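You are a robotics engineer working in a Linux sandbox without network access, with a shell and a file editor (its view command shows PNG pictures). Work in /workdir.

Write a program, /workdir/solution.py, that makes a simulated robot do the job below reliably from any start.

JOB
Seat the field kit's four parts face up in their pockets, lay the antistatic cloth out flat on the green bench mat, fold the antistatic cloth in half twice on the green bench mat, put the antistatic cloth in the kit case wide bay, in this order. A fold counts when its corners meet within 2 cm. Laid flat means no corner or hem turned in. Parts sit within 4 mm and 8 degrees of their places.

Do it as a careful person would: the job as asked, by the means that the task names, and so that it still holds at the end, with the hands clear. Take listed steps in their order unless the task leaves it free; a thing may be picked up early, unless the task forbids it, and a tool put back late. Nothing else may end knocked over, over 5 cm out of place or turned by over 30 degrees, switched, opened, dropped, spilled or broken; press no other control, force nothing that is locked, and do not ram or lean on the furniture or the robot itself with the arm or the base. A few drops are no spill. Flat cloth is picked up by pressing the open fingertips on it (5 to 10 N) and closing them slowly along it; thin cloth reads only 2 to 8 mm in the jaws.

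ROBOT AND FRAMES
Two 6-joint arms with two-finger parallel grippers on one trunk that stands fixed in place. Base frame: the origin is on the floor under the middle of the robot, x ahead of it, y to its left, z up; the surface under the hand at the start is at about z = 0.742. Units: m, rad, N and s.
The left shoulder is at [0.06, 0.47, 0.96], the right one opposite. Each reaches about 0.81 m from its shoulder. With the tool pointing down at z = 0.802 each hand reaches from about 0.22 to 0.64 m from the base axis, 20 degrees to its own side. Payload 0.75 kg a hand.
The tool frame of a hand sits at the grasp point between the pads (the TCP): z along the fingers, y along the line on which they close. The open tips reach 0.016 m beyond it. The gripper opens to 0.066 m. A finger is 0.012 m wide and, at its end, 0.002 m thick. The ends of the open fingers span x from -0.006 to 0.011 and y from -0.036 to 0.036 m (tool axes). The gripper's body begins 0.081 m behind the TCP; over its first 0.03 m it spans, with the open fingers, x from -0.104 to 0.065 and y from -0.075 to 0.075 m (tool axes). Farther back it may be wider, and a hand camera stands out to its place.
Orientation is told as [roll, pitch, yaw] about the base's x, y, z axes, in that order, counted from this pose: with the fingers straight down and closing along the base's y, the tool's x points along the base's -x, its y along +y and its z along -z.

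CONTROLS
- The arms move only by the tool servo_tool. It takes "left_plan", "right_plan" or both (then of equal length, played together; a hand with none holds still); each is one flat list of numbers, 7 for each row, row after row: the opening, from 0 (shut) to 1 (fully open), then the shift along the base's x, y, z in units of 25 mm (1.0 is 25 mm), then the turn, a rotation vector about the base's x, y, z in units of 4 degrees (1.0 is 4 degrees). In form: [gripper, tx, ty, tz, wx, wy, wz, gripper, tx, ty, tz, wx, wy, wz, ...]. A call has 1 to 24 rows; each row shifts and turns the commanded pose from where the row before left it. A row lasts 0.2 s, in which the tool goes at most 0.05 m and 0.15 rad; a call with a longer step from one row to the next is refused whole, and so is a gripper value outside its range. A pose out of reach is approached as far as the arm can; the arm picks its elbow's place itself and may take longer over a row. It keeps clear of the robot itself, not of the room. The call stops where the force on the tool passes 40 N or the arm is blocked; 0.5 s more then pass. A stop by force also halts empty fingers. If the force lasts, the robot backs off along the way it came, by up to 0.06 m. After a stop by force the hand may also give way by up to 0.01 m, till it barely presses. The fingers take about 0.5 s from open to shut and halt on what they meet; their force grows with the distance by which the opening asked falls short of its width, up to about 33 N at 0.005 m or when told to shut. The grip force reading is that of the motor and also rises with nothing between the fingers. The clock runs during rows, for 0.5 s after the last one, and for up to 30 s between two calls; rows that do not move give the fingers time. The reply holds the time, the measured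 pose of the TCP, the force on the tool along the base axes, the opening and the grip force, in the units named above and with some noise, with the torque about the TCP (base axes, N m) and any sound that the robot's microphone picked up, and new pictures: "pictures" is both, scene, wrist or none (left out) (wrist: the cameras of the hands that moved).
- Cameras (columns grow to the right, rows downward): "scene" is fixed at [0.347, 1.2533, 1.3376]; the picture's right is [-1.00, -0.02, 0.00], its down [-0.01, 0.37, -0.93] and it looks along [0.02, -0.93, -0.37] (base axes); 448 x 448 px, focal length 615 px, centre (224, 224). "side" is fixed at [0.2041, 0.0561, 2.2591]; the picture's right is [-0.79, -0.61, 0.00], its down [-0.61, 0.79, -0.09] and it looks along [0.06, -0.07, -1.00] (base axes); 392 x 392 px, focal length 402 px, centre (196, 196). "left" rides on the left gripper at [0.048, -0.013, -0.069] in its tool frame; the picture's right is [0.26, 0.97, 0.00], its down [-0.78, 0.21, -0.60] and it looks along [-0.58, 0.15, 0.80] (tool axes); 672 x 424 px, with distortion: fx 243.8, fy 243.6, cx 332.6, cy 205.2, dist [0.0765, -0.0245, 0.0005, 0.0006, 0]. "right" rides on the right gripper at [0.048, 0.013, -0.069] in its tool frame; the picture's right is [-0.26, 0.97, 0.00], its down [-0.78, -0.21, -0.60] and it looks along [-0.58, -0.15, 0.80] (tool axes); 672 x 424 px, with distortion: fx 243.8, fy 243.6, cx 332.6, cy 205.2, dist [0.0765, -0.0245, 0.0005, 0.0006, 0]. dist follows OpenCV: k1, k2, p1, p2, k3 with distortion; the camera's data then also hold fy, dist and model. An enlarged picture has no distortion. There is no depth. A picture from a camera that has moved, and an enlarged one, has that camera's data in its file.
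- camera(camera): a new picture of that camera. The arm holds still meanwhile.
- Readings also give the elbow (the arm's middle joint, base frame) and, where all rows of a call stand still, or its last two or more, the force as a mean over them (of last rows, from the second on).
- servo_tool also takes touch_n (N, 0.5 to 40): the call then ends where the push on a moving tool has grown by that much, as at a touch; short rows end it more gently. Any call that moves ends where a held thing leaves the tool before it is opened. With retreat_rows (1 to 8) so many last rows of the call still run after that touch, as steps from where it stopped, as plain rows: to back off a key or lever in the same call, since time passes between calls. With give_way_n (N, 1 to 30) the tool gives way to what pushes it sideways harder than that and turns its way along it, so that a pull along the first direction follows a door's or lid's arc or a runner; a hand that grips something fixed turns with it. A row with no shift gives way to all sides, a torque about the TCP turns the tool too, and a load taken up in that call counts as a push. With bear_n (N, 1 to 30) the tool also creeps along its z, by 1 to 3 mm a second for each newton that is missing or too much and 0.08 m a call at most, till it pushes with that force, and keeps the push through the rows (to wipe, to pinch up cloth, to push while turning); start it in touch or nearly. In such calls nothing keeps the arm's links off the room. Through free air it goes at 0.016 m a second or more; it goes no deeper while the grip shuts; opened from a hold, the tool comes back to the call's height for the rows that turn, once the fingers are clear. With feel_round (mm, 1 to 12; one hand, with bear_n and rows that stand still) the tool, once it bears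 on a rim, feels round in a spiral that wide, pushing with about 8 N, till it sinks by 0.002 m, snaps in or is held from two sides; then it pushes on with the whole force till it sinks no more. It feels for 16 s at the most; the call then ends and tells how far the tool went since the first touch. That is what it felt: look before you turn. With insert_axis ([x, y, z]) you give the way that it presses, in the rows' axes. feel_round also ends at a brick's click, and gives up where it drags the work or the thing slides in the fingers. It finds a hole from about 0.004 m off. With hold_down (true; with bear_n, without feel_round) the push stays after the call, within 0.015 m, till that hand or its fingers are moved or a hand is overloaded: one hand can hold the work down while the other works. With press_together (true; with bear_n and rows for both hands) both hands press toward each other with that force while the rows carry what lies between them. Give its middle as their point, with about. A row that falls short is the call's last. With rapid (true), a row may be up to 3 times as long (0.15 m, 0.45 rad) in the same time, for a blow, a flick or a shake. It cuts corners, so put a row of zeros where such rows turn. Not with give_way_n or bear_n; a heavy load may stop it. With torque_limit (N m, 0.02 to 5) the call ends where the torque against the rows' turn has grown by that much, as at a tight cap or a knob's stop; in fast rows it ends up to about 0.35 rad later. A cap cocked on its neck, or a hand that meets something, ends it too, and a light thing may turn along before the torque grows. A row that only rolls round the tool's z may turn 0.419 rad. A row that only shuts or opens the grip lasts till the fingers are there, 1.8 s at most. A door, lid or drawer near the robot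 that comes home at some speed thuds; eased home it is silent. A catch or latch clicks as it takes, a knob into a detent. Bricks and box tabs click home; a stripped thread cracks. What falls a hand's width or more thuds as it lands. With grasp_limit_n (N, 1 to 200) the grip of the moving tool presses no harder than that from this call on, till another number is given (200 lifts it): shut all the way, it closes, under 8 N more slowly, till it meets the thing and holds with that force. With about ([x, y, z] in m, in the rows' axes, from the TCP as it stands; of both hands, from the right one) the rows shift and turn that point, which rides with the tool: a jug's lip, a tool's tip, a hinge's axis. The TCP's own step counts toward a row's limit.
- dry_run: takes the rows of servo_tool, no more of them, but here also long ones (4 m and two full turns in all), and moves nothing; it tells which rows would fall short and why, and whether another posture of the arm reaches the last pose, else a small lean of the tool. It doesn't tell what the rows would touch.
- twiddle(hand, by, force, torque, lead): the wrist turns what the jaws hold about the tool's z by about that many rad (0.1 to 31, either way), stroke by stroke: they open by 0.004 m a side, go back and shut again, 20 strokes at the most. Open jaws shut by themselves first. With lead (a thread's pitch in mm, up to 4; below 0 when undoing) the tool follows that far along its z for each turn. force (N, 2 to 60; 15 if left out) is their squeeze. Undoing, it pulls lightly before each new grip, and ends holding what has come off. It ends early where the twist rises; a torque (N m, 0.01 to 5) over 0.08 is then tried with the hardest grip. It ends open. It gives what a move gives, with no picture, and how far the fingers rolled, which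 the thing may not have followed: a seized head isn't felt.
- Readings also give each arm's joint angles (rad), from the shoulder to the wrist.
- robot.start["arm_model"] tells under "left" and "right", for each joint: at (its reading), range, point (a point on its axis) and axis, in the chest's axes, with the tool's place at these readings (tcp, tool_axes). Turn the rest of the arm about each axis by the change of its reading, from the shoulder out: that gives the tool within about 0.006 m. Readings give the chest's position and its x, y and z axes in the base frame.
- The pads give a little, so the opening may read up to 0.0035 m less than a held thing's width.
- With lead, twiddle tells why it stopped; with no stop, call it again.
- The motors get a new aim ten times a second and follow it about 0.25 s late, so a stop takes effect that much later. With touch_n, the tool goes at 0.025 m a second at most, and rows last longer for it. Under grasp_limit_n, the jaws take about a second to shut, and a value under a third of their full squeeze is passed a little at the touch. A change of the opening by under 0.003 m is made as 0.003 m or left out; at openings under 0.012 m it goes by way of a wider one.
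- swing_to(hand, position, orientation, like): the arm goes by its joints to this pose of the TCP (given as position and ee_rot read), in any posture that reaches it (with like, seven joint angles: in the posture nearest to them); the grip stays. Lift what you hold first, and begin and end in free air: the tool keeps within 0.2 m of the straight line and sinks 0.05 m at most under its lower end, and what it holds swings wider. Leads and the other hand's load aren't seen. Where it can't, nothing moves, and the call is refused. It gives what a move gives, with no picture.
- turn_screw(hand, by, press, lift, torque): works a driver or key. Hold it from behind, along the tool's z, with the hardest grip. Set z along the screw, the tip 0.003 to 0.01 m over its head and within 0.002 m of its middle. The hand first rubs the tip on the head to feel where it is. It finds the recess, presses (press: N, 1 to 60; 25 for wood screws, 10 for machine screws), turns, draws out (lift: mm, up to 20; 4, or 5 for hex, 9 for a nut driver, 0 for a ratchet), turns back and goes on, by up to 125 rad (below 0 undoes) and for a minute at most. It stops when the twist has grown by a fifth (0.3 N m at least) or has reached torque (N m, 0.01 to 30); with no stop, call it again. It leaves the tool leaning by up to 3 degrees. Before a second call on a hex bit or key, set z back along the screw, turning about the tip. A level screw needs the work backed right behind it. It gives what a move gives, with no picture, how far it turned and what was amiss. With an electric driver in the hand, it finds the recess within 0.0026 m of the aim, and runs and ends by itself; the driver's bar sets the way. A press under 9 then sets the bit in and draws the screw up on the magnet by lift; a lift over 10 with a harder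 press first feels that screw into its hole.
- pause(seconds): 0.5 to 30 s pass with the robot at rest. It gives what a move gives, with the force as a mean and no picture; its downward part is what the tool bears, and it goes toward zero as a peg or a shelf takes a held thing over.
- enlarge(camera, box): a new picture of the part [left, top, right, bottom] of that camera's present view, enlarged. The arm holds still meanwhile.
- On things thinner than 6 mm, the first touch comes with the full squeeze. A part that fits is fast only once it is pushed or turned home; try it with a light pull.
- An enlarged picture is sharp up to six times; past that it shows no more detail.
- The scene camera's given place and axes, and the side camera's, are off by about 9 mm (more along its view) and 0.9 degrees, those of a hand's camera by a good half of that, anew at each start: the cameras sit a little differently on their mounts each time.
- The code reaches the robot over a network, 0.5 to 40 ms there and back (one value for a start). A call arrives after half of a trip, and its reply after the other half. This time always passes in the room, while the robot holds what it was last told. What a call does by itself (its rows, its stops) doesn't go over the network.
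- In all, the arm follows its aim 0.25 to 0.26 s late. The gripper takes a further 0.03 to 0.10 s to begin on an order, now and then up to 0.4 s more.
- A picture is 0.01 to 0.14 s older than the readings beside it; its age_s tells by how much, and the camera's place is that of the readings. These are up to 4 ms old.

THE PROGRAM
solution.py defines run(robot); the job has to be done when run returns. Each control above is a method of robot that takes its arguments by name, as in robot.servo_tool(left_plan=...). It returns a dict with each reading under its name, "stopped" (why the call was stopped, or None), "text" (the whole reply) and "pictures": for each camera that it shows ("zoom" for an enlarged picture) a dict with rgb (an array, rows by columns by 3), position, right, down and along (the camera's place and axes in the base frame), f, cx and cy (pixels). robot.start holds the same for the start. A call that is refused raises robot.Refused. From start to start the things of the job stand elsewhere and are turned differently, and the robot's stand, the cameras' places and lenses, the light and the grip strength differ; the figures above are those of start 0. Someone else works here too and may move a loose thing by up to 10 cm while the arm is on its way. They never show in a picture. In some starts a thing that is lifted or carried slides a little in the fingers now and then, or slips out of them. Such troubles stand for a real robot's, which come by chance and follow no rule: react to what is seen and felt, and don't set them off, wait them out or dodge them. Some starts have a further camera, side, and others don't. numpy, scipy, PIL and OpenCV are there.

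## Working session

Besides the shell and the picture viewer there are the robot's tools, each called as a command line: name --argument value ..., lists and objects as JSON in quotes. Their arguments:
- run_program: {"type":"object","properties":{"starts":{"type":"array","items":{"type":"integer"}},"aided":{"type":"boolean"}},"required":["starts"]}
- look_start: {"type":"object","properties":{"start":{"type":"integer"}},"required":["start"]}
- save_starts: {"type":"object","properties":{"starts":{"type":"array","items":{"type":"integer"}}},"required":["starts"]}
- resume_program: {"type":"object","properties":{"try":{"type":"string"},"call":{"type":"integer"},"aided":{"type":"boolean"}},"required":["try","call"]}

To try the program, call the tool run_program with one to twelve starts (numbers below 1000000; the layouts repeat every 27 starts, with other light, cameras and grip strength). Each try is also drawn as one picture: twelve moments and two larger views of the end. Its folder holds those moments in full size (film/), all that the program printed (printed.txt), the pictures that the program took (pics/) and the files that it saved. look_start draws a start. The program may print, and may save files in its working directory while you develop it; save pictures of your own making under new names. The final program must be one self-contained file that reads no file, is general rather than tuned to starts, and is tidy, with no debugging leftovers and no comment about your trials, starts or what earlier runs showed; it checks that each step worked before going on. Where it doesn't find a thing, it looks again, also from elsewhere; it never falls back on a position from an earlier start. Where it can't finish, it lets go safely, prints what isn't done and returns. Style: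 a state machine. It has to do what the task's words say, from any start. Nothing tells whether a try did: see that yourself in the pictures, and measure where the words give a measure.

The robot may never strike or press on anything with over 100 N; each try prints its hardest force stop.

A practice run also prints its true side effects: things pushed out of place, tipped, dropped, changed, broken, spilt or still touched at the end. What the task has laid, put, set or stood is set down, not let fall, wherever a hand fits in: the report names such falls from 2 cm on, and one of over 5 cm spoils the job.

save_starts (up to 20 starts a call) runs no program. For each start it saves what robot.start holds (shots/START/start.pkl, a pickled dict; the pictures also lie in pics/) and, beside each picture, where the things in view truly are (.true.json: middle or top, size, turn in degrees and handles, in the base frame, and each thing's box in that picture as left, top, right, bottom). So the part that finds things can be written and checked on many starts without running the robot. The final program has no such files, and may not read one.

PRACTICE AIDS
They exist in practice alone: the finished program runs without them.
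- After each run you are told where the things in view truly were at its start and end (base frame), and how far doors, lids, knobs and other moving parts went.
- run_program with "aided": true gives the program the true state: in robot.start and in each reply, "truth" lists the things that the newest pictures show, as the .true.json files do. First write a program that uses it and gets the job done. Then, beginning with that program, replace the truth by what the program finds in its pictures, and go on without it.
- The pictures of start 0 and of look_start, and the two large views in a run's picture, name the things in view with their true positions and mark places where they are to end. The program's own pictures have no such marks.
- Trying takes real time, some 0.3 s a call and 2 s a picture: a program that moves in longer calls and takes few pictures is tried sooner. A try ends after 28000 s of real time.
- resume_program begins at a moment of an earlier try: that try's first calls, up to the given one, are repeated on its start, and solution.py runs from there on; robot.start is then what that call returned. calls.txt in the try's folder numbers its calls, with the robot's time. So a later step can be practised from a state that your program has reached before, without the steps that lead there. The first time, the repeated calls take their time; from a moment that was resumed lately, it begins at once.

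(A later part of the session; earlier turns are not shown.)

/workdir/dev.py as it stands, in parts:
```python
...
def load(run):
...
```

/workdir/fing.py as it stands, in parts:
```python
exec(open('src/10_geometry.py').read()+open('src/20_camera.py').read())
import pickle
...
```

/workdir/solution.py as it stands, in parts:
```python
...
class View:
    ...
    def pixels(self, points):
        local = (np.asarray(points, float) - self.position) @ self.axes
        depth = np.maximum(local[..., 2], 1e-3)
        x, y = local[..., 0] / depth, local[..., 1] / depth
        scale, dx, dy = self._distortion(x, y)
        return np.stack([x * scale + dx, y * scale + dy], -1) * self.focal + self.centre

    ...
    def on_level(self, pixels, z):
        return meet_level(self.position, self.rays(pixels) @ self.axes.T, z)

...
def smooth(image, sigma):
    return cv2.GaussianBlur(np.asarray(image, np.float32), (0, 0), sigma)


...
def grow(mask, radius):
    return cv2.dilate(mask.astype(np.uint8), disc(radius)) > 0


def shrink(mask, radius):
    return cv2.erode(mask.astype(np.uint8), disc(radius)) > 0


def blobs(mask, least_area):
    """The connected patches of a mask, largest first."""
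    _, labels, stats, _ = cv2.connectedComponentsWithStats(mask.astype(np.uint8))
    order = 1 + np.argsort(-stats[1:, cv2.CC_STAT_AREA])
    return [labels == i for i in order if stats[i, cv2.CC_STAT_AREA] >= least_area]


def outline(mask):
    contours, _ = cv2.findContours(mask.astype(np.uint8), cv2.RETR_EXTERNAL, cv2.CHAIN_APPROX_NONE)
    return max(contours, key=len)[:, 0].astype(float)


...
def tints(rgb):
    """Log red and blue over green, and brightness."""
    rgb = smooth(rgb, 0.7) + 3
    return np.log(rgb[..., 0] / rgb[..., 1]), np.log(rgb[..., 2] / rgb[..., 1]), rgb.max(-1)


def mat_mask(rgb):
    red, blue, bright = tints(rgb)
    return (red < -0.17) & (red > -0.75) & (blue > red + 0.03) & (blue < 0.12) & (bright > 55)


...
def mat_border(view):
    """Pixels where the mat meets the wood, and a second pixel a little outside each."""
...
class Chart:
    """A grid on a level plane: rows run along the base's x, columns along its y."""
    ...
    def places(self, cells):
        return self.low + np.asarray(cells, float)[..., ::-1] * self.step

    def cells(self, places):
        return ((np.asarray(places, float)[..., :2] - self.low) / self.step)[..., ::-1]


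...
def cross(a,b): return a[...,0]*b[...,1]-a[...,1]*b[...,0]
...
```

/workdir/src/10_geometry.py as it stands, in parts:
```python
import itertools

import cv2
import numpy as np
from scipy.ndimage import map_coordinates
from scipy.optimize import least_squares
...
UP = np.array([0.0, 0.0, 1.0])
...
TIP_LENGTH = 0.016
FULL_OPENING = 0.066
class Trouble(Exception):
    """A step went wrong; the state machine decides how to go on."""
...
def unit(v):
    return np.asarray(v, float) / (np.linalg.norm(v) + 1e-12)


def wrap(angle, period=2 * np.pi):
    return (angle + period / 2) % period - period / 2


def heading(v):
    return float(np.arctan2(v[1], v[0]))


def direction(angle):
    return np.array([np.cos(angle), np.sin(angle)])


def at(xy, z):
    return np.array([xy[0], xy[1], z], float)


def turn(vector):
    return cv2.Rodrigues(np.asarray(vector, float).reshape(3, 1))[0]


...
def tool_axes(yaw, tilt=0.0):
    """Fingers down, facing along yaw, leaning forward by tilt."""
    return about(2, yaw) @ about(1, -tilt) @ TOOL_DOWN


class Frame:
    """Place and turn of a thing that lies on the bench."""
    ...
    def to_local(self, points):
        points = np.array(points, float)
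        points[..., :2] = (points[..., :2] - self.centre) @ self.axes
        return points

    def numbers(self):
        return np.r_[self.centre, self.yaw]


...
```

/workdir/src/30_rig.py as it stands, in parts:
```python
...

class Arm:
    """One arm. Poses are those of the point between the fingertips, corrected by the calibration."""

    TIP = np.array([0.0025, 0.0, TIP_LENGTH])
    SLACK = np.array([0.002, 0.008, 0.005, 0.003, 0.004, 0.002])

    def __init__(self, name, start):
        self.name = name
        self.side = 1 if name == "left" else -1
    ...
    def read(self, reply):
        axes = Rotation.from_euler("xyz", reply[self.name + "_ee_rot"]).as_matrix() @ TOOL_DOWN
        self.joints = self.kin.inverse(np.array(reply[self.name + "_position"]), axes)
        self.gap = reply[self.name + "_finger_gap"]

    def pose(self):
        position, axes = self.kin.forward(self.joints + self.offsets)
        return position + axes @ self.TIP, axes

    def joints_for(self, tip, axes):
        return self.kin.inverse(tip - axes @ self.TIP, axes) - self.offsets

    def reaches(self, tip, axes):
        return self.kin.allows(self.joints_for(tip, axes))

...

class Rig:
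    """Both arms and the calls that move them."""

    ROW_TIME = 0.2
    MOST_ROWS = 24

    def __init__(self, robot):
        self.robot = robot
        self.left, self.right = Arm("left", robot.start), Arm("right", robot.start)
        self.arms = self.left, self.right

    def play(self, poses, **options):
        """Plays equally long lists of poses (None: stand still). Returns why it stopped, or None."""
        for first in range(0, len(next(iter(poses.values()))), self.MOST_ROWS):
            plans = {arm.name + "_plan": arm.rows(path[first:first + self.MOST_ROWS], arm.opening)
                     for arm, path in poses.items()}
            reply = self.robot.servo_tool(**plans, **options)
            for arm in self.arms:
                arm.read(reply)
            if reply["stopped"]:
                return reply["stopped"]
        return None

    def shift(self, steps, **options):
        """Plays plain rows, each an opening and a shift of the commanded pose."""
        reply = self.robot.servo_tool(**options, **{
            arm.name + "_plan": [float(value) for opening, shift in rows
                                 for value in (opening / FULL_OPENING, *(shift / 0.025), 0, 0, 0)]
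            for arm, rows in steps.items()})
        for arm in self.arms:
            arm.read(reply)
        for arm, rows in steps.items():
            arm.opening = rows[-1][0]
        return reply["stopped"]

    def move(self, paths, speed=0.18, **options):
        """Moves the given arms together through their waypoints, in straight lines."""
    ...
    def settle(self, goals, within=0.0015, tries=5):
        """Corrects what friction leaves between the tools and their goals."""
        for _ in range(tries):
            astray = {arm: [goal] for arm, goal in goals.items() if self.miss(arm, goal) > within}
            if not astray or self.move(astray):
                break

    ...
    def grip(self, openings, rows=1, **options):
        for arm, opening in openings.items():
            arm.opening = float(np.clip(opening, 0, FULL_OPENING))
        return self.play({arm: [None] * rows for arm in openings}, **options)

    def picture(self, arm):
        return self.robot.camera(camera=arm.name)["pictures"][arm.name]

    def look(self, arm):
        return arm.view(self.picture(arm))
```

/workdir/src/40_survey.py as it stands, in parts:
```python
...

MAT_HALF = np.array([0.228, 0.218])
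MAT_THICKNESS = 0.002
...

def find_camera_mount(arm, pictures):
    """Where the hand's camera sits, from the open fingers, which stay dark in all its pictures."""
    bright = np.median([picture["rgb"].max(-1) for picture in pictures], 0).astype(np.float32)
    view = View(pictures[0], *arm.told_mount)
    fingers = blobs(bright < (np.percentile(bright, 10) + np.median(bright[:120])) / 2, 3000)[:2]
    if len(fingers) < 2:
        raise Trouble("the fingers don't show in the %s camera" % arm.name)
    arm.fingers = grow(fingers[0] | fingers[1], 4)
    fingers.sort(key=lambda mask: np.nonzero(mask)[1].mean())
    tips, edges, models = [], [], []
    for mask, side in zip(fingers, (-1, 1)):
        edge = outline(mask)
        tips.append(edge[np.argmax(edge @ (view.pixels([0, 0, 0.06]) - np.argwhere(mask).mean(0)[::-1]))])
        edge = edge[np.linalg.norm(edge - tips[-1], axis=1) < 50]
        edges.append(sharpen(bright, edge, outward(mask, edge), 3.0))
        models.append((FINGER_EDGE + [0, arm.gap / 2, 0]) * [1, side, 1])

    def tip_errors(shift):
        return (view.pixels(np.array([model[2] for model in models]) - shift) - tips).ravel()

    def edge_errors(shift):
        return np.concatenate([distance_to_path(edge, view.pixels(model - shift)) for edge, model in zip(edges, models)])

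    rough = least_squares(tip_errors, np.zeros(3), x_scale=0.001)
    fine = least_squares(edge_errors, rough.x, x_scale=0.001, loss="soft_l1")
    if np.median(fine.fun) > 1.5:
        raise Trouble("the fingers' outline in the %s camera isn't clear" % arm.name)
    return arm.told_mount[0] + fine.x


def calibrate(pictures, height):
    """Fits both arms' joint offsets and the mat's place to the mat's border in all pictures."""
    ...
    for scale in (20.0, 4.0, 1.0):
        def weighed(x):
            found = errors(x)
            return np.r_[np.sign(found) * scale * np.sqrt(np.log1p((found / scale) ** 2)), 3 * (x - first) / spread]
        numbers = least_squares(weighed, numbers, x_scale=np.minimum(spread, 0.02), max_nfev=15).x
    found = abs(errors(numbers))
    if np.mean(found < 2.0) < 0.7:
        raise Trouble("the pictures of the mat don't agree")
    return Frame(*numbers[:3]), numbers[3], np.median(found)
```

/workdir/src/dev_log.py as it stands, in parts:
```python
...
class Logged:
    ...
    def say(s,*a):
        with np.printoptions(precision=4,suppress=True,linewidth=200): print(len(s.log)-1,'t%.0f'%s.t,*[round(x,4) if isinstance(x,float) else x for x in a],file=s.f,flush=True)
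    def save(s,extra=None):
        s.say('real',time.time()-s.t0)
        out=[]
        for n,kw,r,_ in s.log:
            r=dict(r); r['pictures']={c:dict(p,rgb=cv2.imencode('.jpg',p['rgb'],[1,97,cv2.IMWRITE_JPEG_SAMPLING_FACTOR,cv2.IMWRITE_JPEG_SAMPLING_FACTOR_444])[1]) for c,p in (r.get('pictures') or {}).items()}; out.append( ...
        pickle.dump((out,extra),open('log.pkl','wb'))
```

View /workdir/v/a.png

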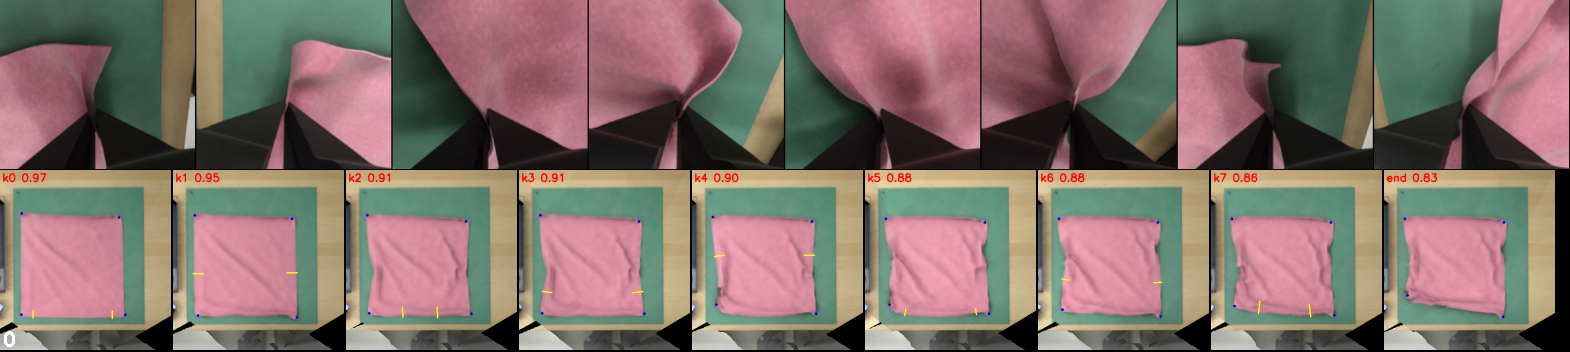

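```bash
cd /workdir
python - <<'E'
s=open('src/30_rig.py').read()
old=s[s.index('    def play(self'):s.index('    def shift(self')]
new='''    def play(self, poses, **options):
        """Plays equally long lists of poses (None: stand still). Returns why it stopped, or None."""
        done, setbacks = 0, 0
        while done < len(next(iter(poses.values()))):
            plans = {arm.name + "_plan": arm.rows(path[done:done + self.MOST_ROWS], arm.opening)
                     for arm, path in poses.items()}
            reply = self.robot.servo_tool(**plans, **options)
            for arm in self.arms:
                arm.read(reply)
            if not reply["stopped"]:
                done += self.MOST_ROWS
                continue
            row = re.search(r"in row (\\d+)", reply["stopped"])
            setbacks += 1
            if not row or setbacks > 2 or "left the tool" not in reply["stopped"]:
                return reply["stopped"]
            done += int(row.group(1)) - 1
        return None

'''
s=s.replace(old,new)
s=s.replace('''

class Rig:''','''

def hand_gap(one, other):
    """The room between two grippers in these poses."""
    first, second = (tip + HAND_BALLS[:, :3] @ axes.T for tip, axes in (one, other))
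    return (np.linalg.norm(first[:, None] - second, axis=-1) - HAND_BALLS[:, 3] - HAND_BALLS[:, 3:]).min()


class Rig:''')
s=s.replace('''class Arm:''','''HAND_BALLS = np.array([[0, 0, -0.02, 0.015], [0, 0, -0.06, 0.035], [0, 0, -0.11, 0.045], [0, 0.05, -0.11, 0.032],
                       [0, -0.05, -0.11, 0.032], [-0.075, 0, -0.12, 0.038], [0.046, 0, -0.095, 0.025],
                       [0, 0, -0.165, 0.045], [0, 0, -0.215, 0.045]])


class Arm:''',1)
open('src/30_rig.py','w').write(s)
s=open('src/10_geometry.py').read()
s=s.replace("import itertools\n","import itertools\nimport re\n").replace("from scipy.ndimage import map_coordinates","from scipy.ndimage import gaussian_filter1d, map_coordinates")
s=s.replace('''def direction(angle):''','''def cross(a, b):
    return a[..., 0] * b[..., 1] - a[..., 1] * b[..., 0]


def distance(a, b):
    return float(np.linalg.norm(np.asarray(a)[:2] - np.asarray(b)[:2]))


def left_of(v):
    return np.array([-v[1], v[0]])


def direction(angle):''')
open('src/10_geometry.py','w').write(s)
s=open('src/40_survey.py').read()
s=s[:s.index('    return Frame(*numbers[:3]), numbers[3], np.median(found)')]+'''    return Mat(*numbers[:4])


def parked(arm):
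    return np.array([0.27, 0.5 * arm.side, 1.05]), tool_axes(0.0)


def hanging_from(wrist, axes, arm):
    """The pose whose wrist is at the given point."""
    return wrist + axes[:, 2] * (arm.kin.hand + TIP_LENGTH), axes


def survey(rig, nudge=0.0):
    """Views the mat from several postures of each arm and calibrates on it."""
    border = []
    for arm in rig.arms:
        view = rig.look(arm)
        border.append(view.on_level(mat_border(view)[0], BENCH_HEIGHT)[:, :2])
    border = np.vstack(border)
    centre = np.percentile(border, [5, 95], axis=0).mean(0) if len(border) > 20 else np.array([0.5, 0.0])
    pictures = {}
    for arm, other in (rig.arms[::-1], rig.arms):
        pictures[arm], paths = [], {other: [parked(other)]}
        arm.opening = FULL_OPENING
        for radius, swing, height, twist, tilt in SURVEY_POSTURES:
            bearing = arm.bearing(centre) - arm.side * (swing + nudge)
            wrist = at(arm.kin.shoulder[:2] + radius * direction(bearing), height)
            yaw = (heading(centre - wrist[:2]) + bearing) / 2 - arm.side * twist
            rig.move({**paths, arm: [hanging_from(wrist, tool_axes(yaw, tilt), arm)]})
            pictures[arm].append(rig.picture(arm))
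            paths = {}
    return calibrate(pictures, BENCH_HEIGHT)
'''
s=s.replace('''

def find_camera_mount''','''SURVEY_POSTURES = [(0.38, 0.1, 1.29, 0.0, -0.15), (0.50, 0.2, 1.21, -0.5, 0.0), (0.42, -0.25, 1.13, 0.5, 0.0),
                   (0.52, -0.3, 1.2, 0.2, -0.1), (0.55, -0.05, 1.12, -0.4, 0.4), (0.45, 0.15, 1.1, -0.9, 0.1)]


class Mat(Frame):
    """The bench mat: its place, the height of its top and its edges as seen from the robot."""

    def __init__(self, x, y, yaw, level):
        super().__init__(x, y, yaw)
        self.level = level
        (self.near, self.right), (self.far, self.left) = self.centre - MAT_HALF, self.centre + MAT_HALF


def find_camera_mount''').replace("MAT_HALF = ","BENCH_HEIGHT = 0.742\nMAT_HALF = ")
open('src/40_survey.py','w').write(s)
s=open('src/30_rig.py').read()
s=s.replace('''    def picture(self, arm):
''','''    def picture(self, arm):
        self.grip({arm: arm.opening})
''')
open('src/30_rig.py','w').write(s)
E
cat > src/45_cloth.py <<'E'


# ---------------------------------------------------------------- seeing the cloth

CLOTH_SIDE = 0.345


def cloth_mask(rgb):
    red, blue, bright = tints(rgb)
    return (red > 0.2) & (blue > -0.07) & (blue > 0.3 * red - 0.25) & (bright > 35)


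def bench_mask(rgb):
    red, blue, bright = tints(rgb)
    return mat_mask(rgb) | ((abs(red - 0.13) < 0.15) & (blue < -0.1) & (bright > 60))


def chart_cloth(views, mat):
    """Where the views show cloth and where bare bench; the steepest view of a place counts most."""
    chart = Chart((mat.near - 0.1, mat.right - 0.38), (mat.far + 0.08, mat.left + 0.3), mat.level + 0.002, 0.0015)
    cloth = bench = total = 0
    shown_rgb = 0  # dev
    for view in views:
        rgb, shown = chart.draw(view)
        sight = chart.points - view.position
        weight = shrink(shown & (rgb.max(-1) > 38), 3) * (sight[..., 2] / np.linalg.norm(sight, axis=-1)) ** 12
        cloth, bench, total = cloth + weight * cloth_mask(rgb), bench + weight * bench_mask(rgb), total + weight
        shown_rgb = shown_rgb + weight[..., None] * rgb  # dev
    charted(chart, shown_rgb / (total[..., None] + 1e-20), mat)  # dev
    return chart, grow(shrink(grow(cloth > total / 2, 2), 3), 1), bench > total / 2


class Tip:
    """A corner of an outline."""

    def __init__(self, index, point, inward, angle):
        self.index, self.point, self.inward, self.angle = index, point, inward, angle
        self.square = 1.3 < angle < 1.92


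class Outline:
    """The cloth's outline on the bench, anticlockwise in even steps."""

    STEP = 0.003

    def __init__(self, points):
        points = gaussian_filter1d(points, 1.2, axis=0, mode="wrap")
        self.area = cross(points, np.roll(points, -1, 0)).sum() / 2
        points, self.area = points[::int(np.sign(self.area))], abs(self.area)
        points = np.vstack([points, points[:1]])
        way = np.r_[0, np.cumsum(np.linalg.norm(np.diff(points, axis=0), axis=1))]
        self.points = np.stack([np.interp(np.arange(0, way[-1], self.STEP), way, axis) for axis in points.T], 1)
        self.centre = self.points.mean(0)
        self.cover = self.area / CLOTH_SIDE ** 2
        self.length = np.linalg.norm(self.points[:, None] - self.points, axis=-1).max()
        back, ahead = (np.roll(self.points, shift, 0) - self.points for shift in (13, -13))
        angles = np.arctan2(cross(ahead, back), (back * ahead).sum(1)) % (2 * np.pi)
        self.tips = []
        for i in np.argsort(angles):
            if self.tips and angles[i] > 2.5:
                break
            if all(distance(self.points[i], tip.point) > 0.03 for tip in self.tips):
                self.tips.append(Tip(i, self.points[i], unit(unit(back[i]) + unit(ahead[i])), angles[i]))

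    def point(self, index):
        return self.points[index % len(self.points)]

    def edge(self, index):
        """The outline's point at this index and the way into the cloth from there."""
        return self.point(index + np.arange(-1, 2)).mean(0), left_of(unit(self.point(index + 6) - self.point(index - 6)))

    def edge_near(self, point):
        return self.edge(np.argmin(np.linalg.norm(self.points - point, axis=1)))

    def bow(self, first, last):
        piece = self.point(np.arange(min(first, last), max(first, last) + 1))
        return abs(cross(piece - piece[0], unit(piece[-1] - piece[0]))).max()

    def straight_from(self, tip, sense):
        """The index where the straight edge that leaves this corner ends, and the corner there, if any."""
        steps = 8
        while steps < 135 and self.bow(tip.index, tip.index + sense * steps) < 0.005 + 0.04 * steps * self.STEP:
            steps += 1
        ahead = {(sense * (other.index - tip.index)) % len(self.points): other for other in self.tips}
        ends = [count for count in ahead if max(steps - 14, 0) < count <= steps + 2]
        if ends:
            return tip.index + sense * max(ends), ahead[max(ends)]
        return tip.index + sense * max(steps - 8, 6), None

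    def corners(self):
        """The corners of the four-sided figure that fits: near left, near right, far right, far left."""
        box = cv2.boxPoints(cv2.minAreaRect(self.points.astype(np.float32))).astype(float)
        box = box[np.argsort([heading(corner - box.mean(0)) for corner in box])]
        lines = []
        for start, end in zip(box, np.roll(box, -1, 0)):
            along = (self.points - start) @ (end - start) / distance(start, end) ** 2
            side = self.points[(along > 0.1) & (along < 0.9) & (cross(unit(end - start), self.points - start) < 0.05)]
            side = side if len(side) > 5 else np.array([start, end])
            lines.append((side.mean(0), np.linalg.svd(side - side.mean(0))[2][0]))
        found = np.array([p + u * cross(q - p, v) / cross(u, v) for (p, u), (q, v) in zip(np.roll(lines, 1, 0), lines)])
        return np.roll(found, -np.argmax(found @ [-1, 1]), 0)


def overhead(arm, target, tilt, height=1.35):
    """A pose from which the hand's camera looks down on the target."""
    bearing = arm.bearing(target)
    radius = np.clip(distance(target, arm.kin.shoulder) - 0.10, 0.2, 0.405 if arm.side < 0 else 0.355)
    return hanging_from(at(arm.kin.shoulder[:2] + radius * direction(bearing), height), tool_axes(bearing, tilt), arm)


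def see_cloth(rig, mat, guess):
    """The cloth's outline; looks again from elsewhere while it isn't seen whole from above."""
    left, right = rig.arms
    left.opening = right.opening = FULL_OPENING
    rig.move({left: [overhead(left, mat.centre + [-0.05, 0.05], 0.15)], right: [overhead(right, guess, -0.15)]}, 0.22)
    views = [rig.look(left)]
    for elsewhere in (mat.centre + [0, -0.35], mat.centre, mat.centre + [0.1, 0.15], None):
        for tilt in (-0.15, 0.25):
            rig.move({right: [overhead(right, guess, tilt)]}, 0.22)
            views.append(rig.look(right))
        chart, cloth, _ = chart_cloth(views, mat)
        patches = blobs(cloth, 3000)
        shape = Outline(chart.places(outline(patches[0]))) if patches else None
        if shape and (elsewhere is None or distance(shape.centre, guess) < 0.15):
            seen(rig, shape)  # dev
            return shape
        guess = shape.centre if shape else elsewhere
    raise Trouble("the cloth isn't to be seen")
E
cat > src/50_pinch.py <<'E'


# ---------------------------------------------------------------- taking up cloth

GRIPPER_BODY = np.array([[x, y * side, -0.097] for x, y in ((-0.104, 0.04), (0.0, 0.075), (0.065, 0.05)) for side in (1, -1)])
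LEAST_HAND_GAP = 0.012
EMPTY_JAWS = 0.0012


def leaned(axes, towards, angle):
    """The tool with its body leaning towards a level direction."""
    return turn(np.cross(UP, at(unit(towards), 0)) * angle) @ axes


def body_height(tip, axes):
    return tip[2] + (GRIPPER_BODY @ axes.T)[:, 2].min()


def within_reach(arm, tip, yaw, floor, leans=()):
    """The pose nearest to the wanted one that the arm reaches with the gripper's body above the floor."""
    bearing = arm.bearing(tip)
    outwards = direction(bearing)
    changes = sorted(itertools.product(np.arange(-0.6, 1.5, 0.05), (0, 0.3, 0.6, 1.0)), key=lambda c: abs(c[0]) + c[1])
    for shortfall in np.arange(0, 0.4, 0.01):
        for tilt, untwist in changes:
            axes = tool_axes(bearing + np.clip(yaw - bearing, untwist - 2.9, 2.9 - untwist))
            for towards, angle in (*leans, (-outwards, tilt)):
                axes = leaned(axes, towards, angle)
            point = tip - at(outwards, 0) * shortfall
            rise = max(0, floor + 0.008 - body_height(point, axes))
            if rise < 0.012 + shortfall and arm.reaches(point + rise * UP, axes):
                return point + rise * UP, axes
    raise Trouble("the %s hand can't get there" % arm.name)


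class Pinch:
    """Cloth is taken at an edge: the inner finger lands a bite inside it and the outer one a margin outside.

    With a margin the outer finger sweeps the edge up, with all its layers, while the inner one stays put.
    Without one both fingers stand on the cloth and gather its top layer.
    """

    def __init__(self, edge, inward, bite, margin=0.006, lean=0.0, creep=0.0):
        self.edge, self.inward, self.bite, self.margin = edge, unit(inward), bite, margin
        self.lean, self.creep = lean, creep
        self.scoops = margin > 0
        self.opening = self.yaw = self.closing = self.pose = self.held = None

    def plan(self, arm, level, lean=0.0):
        """Finds a pose with both fingertips on the level and room to press. Tells whether there is one."""
        bearing = arm.bearing(self.edge)
        off_line = wrap(bearing - heading(self.inward) - np.pi / 2, np.pi)
        choices = itertools.product(np.arange(0, min(0.7, abs(off_line)) + 0.01, 0.1),
                                    np.arange(max(self.lean, lean), 0.76, 0.05))
        for twist, tilt in sorted(choices, key=lambda choice: 2 * choice[0] + choice[1]):
            self.yaw = bearing - off_line + twist * np.sign(off_line)
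            self.closing = direction(heading(self.inward) + twist * np.sign(off_line))
            margin = self.margin + 0.005 * np.tan(twist) * self.scoops
            self.opening = self.bite + margin
            tip, axes = at(self.edge + self.closing * (self.bite - margin) / 2, level), tool_axes(self.yaw, tilt)
            if (all(arm.reaches(tip + axes[:, 2] * depth, axes) for depth in (0.02, -0.05))
                    and arm.joints_for(tip, axes)[2] > 0.62 and body_height(tip, axes) > level + 0.006):
                self.pose = tip + 0.006 * UP, leaned(axes, -self.closing, 0.002 * self.scoops / self.opening)
                return True
        return False

    def slide(self):
        return at(self.closing, 0) * (self.opening / 2 + self.creep) * self.scoops


def plan_pinches(rig, pinches, level):
    """Plans the pinches so that the two grippers stay apart. Tells whether that works."""
    for lean in np.arange(0, 0.65, 0.1):
        if not all(pinch.plan(arm, level, lean) for arm, pinch in pinches.items()):
            return False
        poses = [[(pinches[arm].pose[0] + shift, pinches[arm].pose[1]) for shift in (0.03 * UP, pinches[arm].slide())]
                 if arm in pinches else [arm.pose()] for arm in rig.arms]
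        if min(hand_gap(*pair) for pair in itertools.product(*poses)) > LEAST_HAND_GAP:
            return True
    return False


def close_on_cloth(rig, pinches, force):
    """Presses the open fingers down and shuts them step by step while each tool slides as its pinch asks."""
    rig.grip({arm: arm.opening for arm in pinches}, 6, bear_n=force)
    start = {arm: arm.pose()[0] for arm in pinches}
    led = {arm: np.zeros(3) for arm in pinches}
    count = int(np.ceil(max(pinch.opening for pinch in pinches.values()) / 0.007))
    for step in range(0 if any(pinch.scoops for pinch in pinches.values()) else 1, count + 1):
        rows = {}
        for arm, pinch in pinches.items():
            behind = pinch.slide() * max(step - 1, 0) / count - (arm.pose()[0] - start[arm]) * [1, 1, 0]
            shift = (pinch.slide() / count if step else 0.008 * unit(pinch.slide())) + 0.8 * behind + 1e-4 * UP
            led[arm] += shift
            opening = pinch.opening * (1 - step / count)
            rows[arm] = [((arm.opening + opening) / 2, shift / 2), (opening, shift / 2)]
        if rig.shift(rows, bear_n=force):
            led = {arm: arm.pose()[0] - start[arm] for arm in pinches}
    for arm, pinch in pinches.items():
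        pinch.held = arm.pose()[0][:2]
        log('slid', arm.name, (start[arm] - pinch.pose[0])[:2] @ pinch.closing, (pinch.held - start[arm][:2]) @ pinch.closing, pinch.opening / 2)
    rig.shift({arm: [(0, (arm.pose()[0] - start[arm] - led[arm]) * [0.8, 0.8, 0] + 0.006 * UP)] + [(0, 3e-5 * UP)] * 2
               for arm in pinches})


def take_up(rig, level, choices, force=9):
    """Tries each arm's pinches in turn till all hold cloth. Returns the pinches that hold, or None."""
    waiting, held = {arm: list(pinches) for arm, pinches in choices.items()}, {}
    heights = 0.09, 0.025
    while waiting and all(waiting.values()):
        pinches = {arm: rest.pop(0) for arm, rest in waiting.items()}
        if not plan_pinches(rig, pinches, level):
            log('no pose')
            break

        def above(height):
            return {arm: (pinch.pose[0] + height * UP, pinch.pose[1]) for arm, pinch in pinches.items()}
        for arm, pinch in pinches.items():
            arm.opening, arm.yaw = pinch.opening, pinch.yaw
            draw([(pinch.pose[0][:2], arm.yaw, pinch.opening)])
        if rig.move({arm: [above(height)[arm] for height in heights] for arm in pinches}, 0.2):
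            break
        heights = 0.025,
        rig.settle(above(0.018), 0.002, 2)
        rig.move({arm: [pose] for arm, pose in above(0).items()}, 0.06)
        rig.settle(above(0), 0.0015, 4)
        close_on_cloth(rig, pinches, force)
        rig.move({arm: [(at(pinch.held, level + 0.035), pinch.pose[1])] for arm, pinch in pinches.items()}, 0.06)
        for arm, pinch in pinches.items():
            log('P', arm.name, 'scoop' if pinch.scoops else 'ridge', pinch.bite, 'tilt %.2f' % np.arccos(-pinch.pose[1][2, 2]), arm.gap, 'OK' if arm.gap > EMPTY_JAWS else 'fail')
            if arm.gap > EMPTY_JAWS:
                held[arm] = pinch
                del waiting[arm]
    if waiting:
        let_go(rig, list(choices))
        return None
    return held


def let_go(rig, arms, away=(0.0, 0.0), opening=0.028):
    """Opens the fingers while drawing the outer one away from the cloth's edge, and lifts the hands."""
    for arm in arms:
        arm.opening = opening
    rig.move({arm: [(arm.pose()[0] + at(away, 0) * 0.012, arm.pose()[1])] for arm in arms}, 0.03)
    rig.grip({arm: opening for arm in arms})
    rig.move({arm: [(arm.pose()[0] + at(away, 0) * 0.02 + 0.07 * UP, arm.pose()[1])] for arm in arms}, 0.12)


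class Pair:
    """Both hands with cloth between them, moved as one. Its angle is that of the line from right to left."""

    def __init__(self, rig, level, held):
        self.rig, self.level = rig, level
        left, right = (held[arm].held for arm in rig.arms)
        self.centre, self.span = (left + right) / 2, distance(left, right)
        self.angle = np.pi / 2 + wrap(heading(left - right) - np.pi / 2)
        self.twists = {arm: arm.yaw - self.angle for arm in rig.arms}

    def poses(self, centre, height, angle, pitch=(0.0, 0.0), splay=(0.0, 0.0)):
        """Pitch leans the tools' bodies to the left of the line; splay leans them apart, more so where needed."""
        along = direction(angle)
        for more in np.arange(0, 1.0, 0.1):
            poses = {arm: within_reach(arm, at(centre + along * arm.side * self.span / 2, self.level + height),
                                       angle + self.twists[arm], self.level,
                                       [(along * arm.side, own_splay + more), (left_of(along), own_pitch)])
                     for arm, own_pitch, own_splay in zip(self.rig.arms, pitch, splay)}
            if hand_gap(*poses.values()) > LEAST_HAND_GAP:
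                return poses
        raise Trouble("the hands have no room side by side")

    def carry(self, stations, speed):
        poses = [self.poses(*station) for station in stations]
        stop = self.rig.move({arm: [pose[arm] for pose in poses] for arm in self.rig.arms}, speed)
        if stop:
            raise Trouble("carrying the cloth: " + stop)

    def holds(self):
        return all(arm.gap > EMPTY_JAWS for arm in self.rig.arms)
E
cat > src/60_flatten.py <<'E'


# ---------------------------------------------------------------- laying the cloth flat

def tip_pinches(tip, bite=0.028):
    return [Pinch(tip.point, tip.inward, bite), Pinch(tip.point, tip.inward, bite + 0.014)]


def top_layer_pinches(tip):
    return [Pinch(tip.point, tip.inward, 0.04 + inset, -inset) for inset in (0.004, 0.012, 0.02)]


def edge_pinches(shape, index, bites=(0.02, 0.028, 0.038)):
    return [Pinch(*shape.edge(index), bite) for bite in bites]


def assign_hands(rig, mat, one, other):
    """Which hand takes which list of pinches, or None if neither way works."""
    for left, right in sorted([(one, other), (other, one)], key=lambda pair: pair[1][0].edge[1] - pair[0][0].edge[1]):
        if (abs(wrap(heading(left[0].edge - right[0].edge) - np.pi / 2)) < 1.7
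                and plan_pinches(rig, {rig.left: left[0], rig.right: right[0]}, mat.level)):
            return {rig.left: left, rig.right: right}
    return None


def hem_holds(rig, mat, shape, luck):
    """Two-handed holds on the straight edges that leave a square corner, the most promising first."""
    holds = []
    for tip, sense in itertools.product([tip for tip in shape.tips if tip.square], (1, -1)):
        last, end = shape.straight_from(tip, sense)
        length, bow = distance(tip.point, shape.point(last)), shape.bow(tip.index, last)
        if not 0.23 < length < 0.37:
            continue
        whole = bool(end and end.square and length > 0.31)
        inset = sense * (14 if whole else 10)
        hands = assign_hands(rig, mat, edge_pinches(shape, tip.index + inset),
                             tip_pinches(end) if end and end.angle < 1.3 else edge_pinches(shape, last - inset))
        if hands:
            skew = abs(wrap(heading(tip.point - shape.point(last)) - np.pi / 2, np.pi))
            holds.append((min(length, 0.335) + 0.04 * whole - bow - 0.04 * skew + luck.normal(0, 0.005), hands, whole and skew < 0.5))
    return [hold[1:] for hold in sorted(holds, key=lambda hold: -hold[0])]


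def diagonal_hold(rig, mat, shape):
    """For cloth drawn out long: its leading end, and a hem a little way from the trailing corner."""
    if shape.length < 0.37 or len(shape.tips) < 2:
        return None
    ends = max(itertools.combinations(shape.tips, 2), key=lambda pair: distance(pair[0].point, pair[1].point))
    trailing, leading = sorted(ends, key=lambda tip: tip.point[1])
    if not 1.0 < trailing.angle < 2.0:
        return None
    steps = max((shape.straight_from(trailing, sense)[0] - trailing.index for sense in (1, -1)), key=abs)
    index = trailing.index + np.sign(steps) * int(np.clip(abs(steps) - 3, 16, 40))
    return assign_hands(rig, mat, tip_pinches(leading), edge_pinches(shape, index))


def draw_out(rig, mat, shape, luck):
    """Lifts the cloth by one corner and draws it out over the mat, so that another corner trails."""
    arm = rig.right
    drawn = shape.centre[1] > mat.right
    tips = sorted(shape.tips, key=lambda tip: tip.angle - 6 * distance(tip.point, shape.centre)
                  + 8 * tip.point[1] * drawn + luck.normal(0, 0.25))
    tips += [Tip(index, *shape.edge(index), np.pi) for index in luck.integers(len(shape.points), size=12)]
    tip = next((tip for tip in tips if tip.point[1] > mat.right - 0.24 and tip_pinches(tip)[0].plan(arm, mat.level)), None)
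    if tip is None:
        raise Trouble("the cloth is out of reach")
    if not take_up(rig, mat.level, {arm: tip_pinches(tip) + top_layer_pinches(tip)[1:2]}):
        return shape.centre
    start, first_yaw = arm.pose()[0][:2], arm.yaw
    yaw = 0.5 + wrap(first_yaw + np.pi / 2 - heading(tip.inward) - 0.5, np.pi)
    top, end = mat.centre + [-0.09, -0.36], mat.centre + [-0.09, 0.18]

    def through(stations):
        return {arm: [within_reach(arm, at(point, mat.level + height), turned, mat.level) for point, height, turned in stations]}
    stop = rig.move(through([(start, 0.15, first_yaw), ((start + top) / 2, 0.33, (first_yaw + yaw) / 2), (top, 0.46, yaw)]), 0.2)
    stop = stop or rig.grip({arm: 0}, 3) or rig.move(through(
        [(top + (end - top) * 0.87 * share, 0.45 - 0.41 * share, yaw) for share in (0.25, 0.5, 0.75, 1)] + [(end, 0.012, yaw)]), 0.15)
    if stop:
        raise Trouble("drawing the cloth out: " + stop)
    let_go(rig, [arm], (0, 1))
    return mat.centre + [-0.09, -0.05]


def hang(pair, centre, height):
    """Lifts the cloth clear of the bench and brings it square to the robot above the given point."""
    pair.carry([(pair.centre + (centre - pair.centre) * share, min(level, height), pair.angle + (np.pi / 2 - pair.angle) * share)
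                for share, level in ((0.05, 0.13), (0.3, 0.25), (0.65, height), (1, height))], 0.17)
    pair.rig.grip({arm: 0 for arm in pair.rig.arms}, 3)


def lay_out(rig, mat, hands, depth, backwards=False):
    """Hangs the cloth from both hands and lays it down, drawing it smooth. Tells whether it was taken up."""
    held = take_up(rig, mat.level, hands)
    if not held:
        return False
    pair = Pair(rig, mat.level, held)
    inset = float(np.clip((CLOTH_SIDE - pair.span) / 2, 0.015, 0.045))
    y = mat.left - (0.025 if backwards else 0.015) - inset - pair.span / 2
    first, last = (mat.near + depth + 0.06, mat.near + 0.04) if backwards else (mat.near - 0.02, mat.near + depth + 0.005)
    hang(pair, np.array([first, y]), depth + 0.05)
    pair.carry([(np.array([first + (last - first) * share, y]), height, np.pi / 2) for share, height in
                ((0, depth + 0.01), (0.3, depth * 0.72), (0.6, depth * 0.38), (0.88, 0.04), (1, 0.012))], 0.12)
    let_go(rig, rig.arms, (np.sign(last - first), 0))
    return True


def lies_flat(shape, mat):
    corners = shape.corners()
    sides = np.linalg.norm(corners - np.roll(corners, 1, 0), axis=1)
    missing = max(np.linalg.norm(shape.points - corner, axis=1).min() for corner in corners)
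    overhang = (abs(mat.to_local(corners)) - MAT_HALF).max()
    log('flat?', shape.cover, sides, missing, overhang)
    return shape.cover > 0.96 and sides.min() > CLOTH_SIDE - 0.014 and missing < 0.013 and overhang < 0.004


class Spreader:
    """Chooses and does the next move that opens the cloth further."""

    def __init__(self, rig, mat):
        self.rig, self.mat, self.luck = rig, mat, np.random.default_rng(0)
        self.best, self.idle, self.backwards = 0.0, 0, False

    def step(self, shape):
        """Returns where the cloth should lie afterwards."""
        rig, mat = self.rig, self.mat
        self.idle = 0 if shape.cover > min(self.best + 0.04, 0.8) else self.idle + 1
        self.best = max(self.best, shape.cover)
        holds = hem_holds(rig, mat, shape, self.luck) if shape.cover > 0.38 else []
        diagonal = None if holds else diagonal_hold(rig, mat, shape)
        if self.idle > 3 or not (holds or diagonal):
            self.best, self.idle = (0.0, 0) if self.idle > 3 else (self.best, self.idle)
            tag('drag')  # dev
            return draw_out(rig, mat, shape, self.luck)
        hands, clean = holds[0] if holds else (diagonal, False)
        self.backwards = clean and shape.cover > 0.88 and not self.backwards
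        tag('back' if self.backwards else 'hem' if holds else 'kite')  # dev
        laid = lay_out(rig, mat, hands, CLOTH_SIDE - 0.02 if holds else 0.28, self.backwards)
        return mat.centre + [-0.05, 0] if laid else shape.centre
E
cat > src/dev_draw.py <<'E'


class W: k=0; tag='heap'; robot=None
def log(*a): W.robot.say(*a)
def tag(t): W.tag=t
def K(): return (np.array(W.robot.truth['antistatic cloth']['own_corners'])*1e3-[0,0,742]).round().astype(int).tolist() if 'antistatic cloth' in W.robot.truth else None
def spread():
    if not K(): return None
    k=np.array(K(),float); d=np.linalg.norm(k[:,None]-k,axis=-1); return np.sort(d[np.triu_indices(4,1)]).round().astype(int).tolist()
def charted(chart,rgb,mat): W.ch,W.im,W.mat=chart,np.clip(rgb,0,255).astype(np.uint8),mat
def seen(rig,sh):
    t=W.robot.truth.get('antistatic cloth'); W.title=W.tag+(' %.2f'%sh.cover if sh else '')
    if t:
        for p in t['own_corners']: cv2.circle(W.im,tuple(W.ch.cells(p).round().astype(int).tolist()),3,(0,0,255),-1)
        W.title+=' %.2f'%t['lies_open']
    if sh: log('SEEN',W.k+1,W.title,K(),[(round(np.degrees(t.angle))) for t in sh.tips])
    W.k+=1; draw()
def draw(marks=()):
    if not hasattr(W,'title'): return
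    for p,line,o in marks:
        n=direction(line+np.pi/2)*o/2; cv2.line(W.im,*[tuple(W.ch.cells(q).round().astype(int).tolist()) for q in (p-n,p+n)],(255,255,0),2)
    y0=int(W.ch.cells([0,W.mat.centre[1]-0.5])[0]); im=W.im[20:380,max(y0,0):y0+510][::-1,::-1].copy(); cv2.putText(im,W.title,(5,28),0,1.0,(255,0,0),2)
    cv2.imwrite('m%02d.png'%W.k,im[:,:,::-1])
def zoom(rig,a,p,size):
    v=rig.look(a); px=v.pixels(at(p,0.745)); r=size/2*243/np.linalg.norm(at(p,0.745)-v.position)
    rig.robot.enlarge(camera=a.name,box=[int(max(px[0]-r*1.58,0)),int(max(px[1]-r,0)),int(min(px[0]+r*1.58,671)),int(min(px[1]+r,423))])
def scene_zoom(rig,p,size):
    pic=rig.robot.start['pictures']['scene']; ax=np.array([pic['right'],pic['down'],pic['along']]); l=ax@(p-np.array(pic['position'])); c=l[:2]/l[2]*pic['f']+[pic['cx'],pic['cy']]; r=size/2*pic['f']/l[2]
    rig.robot.enlarge(camera='scene',box=[int(max(c[0]-r,0)),int(max(c[1]-r,0)),int(min(c[0]+r,447)),int(min(c[1]+r,447))])
def saved(rig,mat): W.robot.save(dict({a.name:(a.offsets,a.mount,a.gains,a.fingers) for a in rig.arms},mat=None if mat is None else [*mat.numbers(),mat.level]))
E
cat > g1m.py <<'E'
def run(robot):
    W.robot=robot=Logged(robot); rig=Rig(robot); mat=None
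    try:
        mat=survey(rig); log('mat',mat.numbers(),mat.level); guess=mat.centre+[-0.03,-0.35]; sp=Spreader(rig,mat); hist=[]
        for k in range(10):
            sh=see_cloth(rig,mat,guess); hist.append(W.title)
            if sh.cover>0.8 and lies_flat(sh,mat): hist.append('FLAT'); break
            try: guess=sp.step(sh)
            except Trouble as e: log('TROUBLE',e); hist.append('TROUBLE'); let_go(rig,rig.arms)
        print(robot.t,' | '.join(hist))
    finally: saved(rig,mat)
E
cat > b.sh <<'E'
cat src/[1-8]*.py src/dev_log.py src/dev_draw.py $@ > solution.py && python -m py_compile solution.py
E
sh b.sh g1m.py; python - <<'E'
import json,glob
for s in range(27):
    t=json.load(open(glob.glob(f'/workdir/shots/{s}/pics/*scene.true.json')[0])); t=t if isinstance(t,list) else t['things']
    print(s,[x['top'][:2] for x in t if 'mat' in x['name']],end='; ')
E
```

```text
0 [[0.5, -0.09]]; 1 [[0.5, -0.09]]; 2 [[0.501, -0.14]]; 3 [[0.501, -0.19]]; 4 [[0.5, -0.09]]; 5 [[0.501, -0.09]]; 6 [[0.5, -0.09]]; 7 [[0.5, -0.09]]; 8 [[0.5, -0.09]]; 9 [[0.5, -0.14]]; 10 [[0.5, -0.09]]; 11 [[0.5, -0.09]]; 12 [[0.501, -0.14]]; 13 [[0.501, -0.09]]; 14 [[0.5, -0.09]]; 15 [[0.5, -0.09]]; 16 [[0.551, -0.09]]; 17 [[0.5, -0.09]]; 18 [[0.5, -0.09]]; 19 [[0.5, -0.09]]; 20 [[0.5, -0.14]]; 21 [[0.5, -0.09]]; 22 [[0.5, -0.09]]; 23 [[0.5, -0.09]]; 24 [[0.5, -0.14]]; 25 [[0.5, -0.09]]; 26 [[0.5, -0.09]]; 
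```

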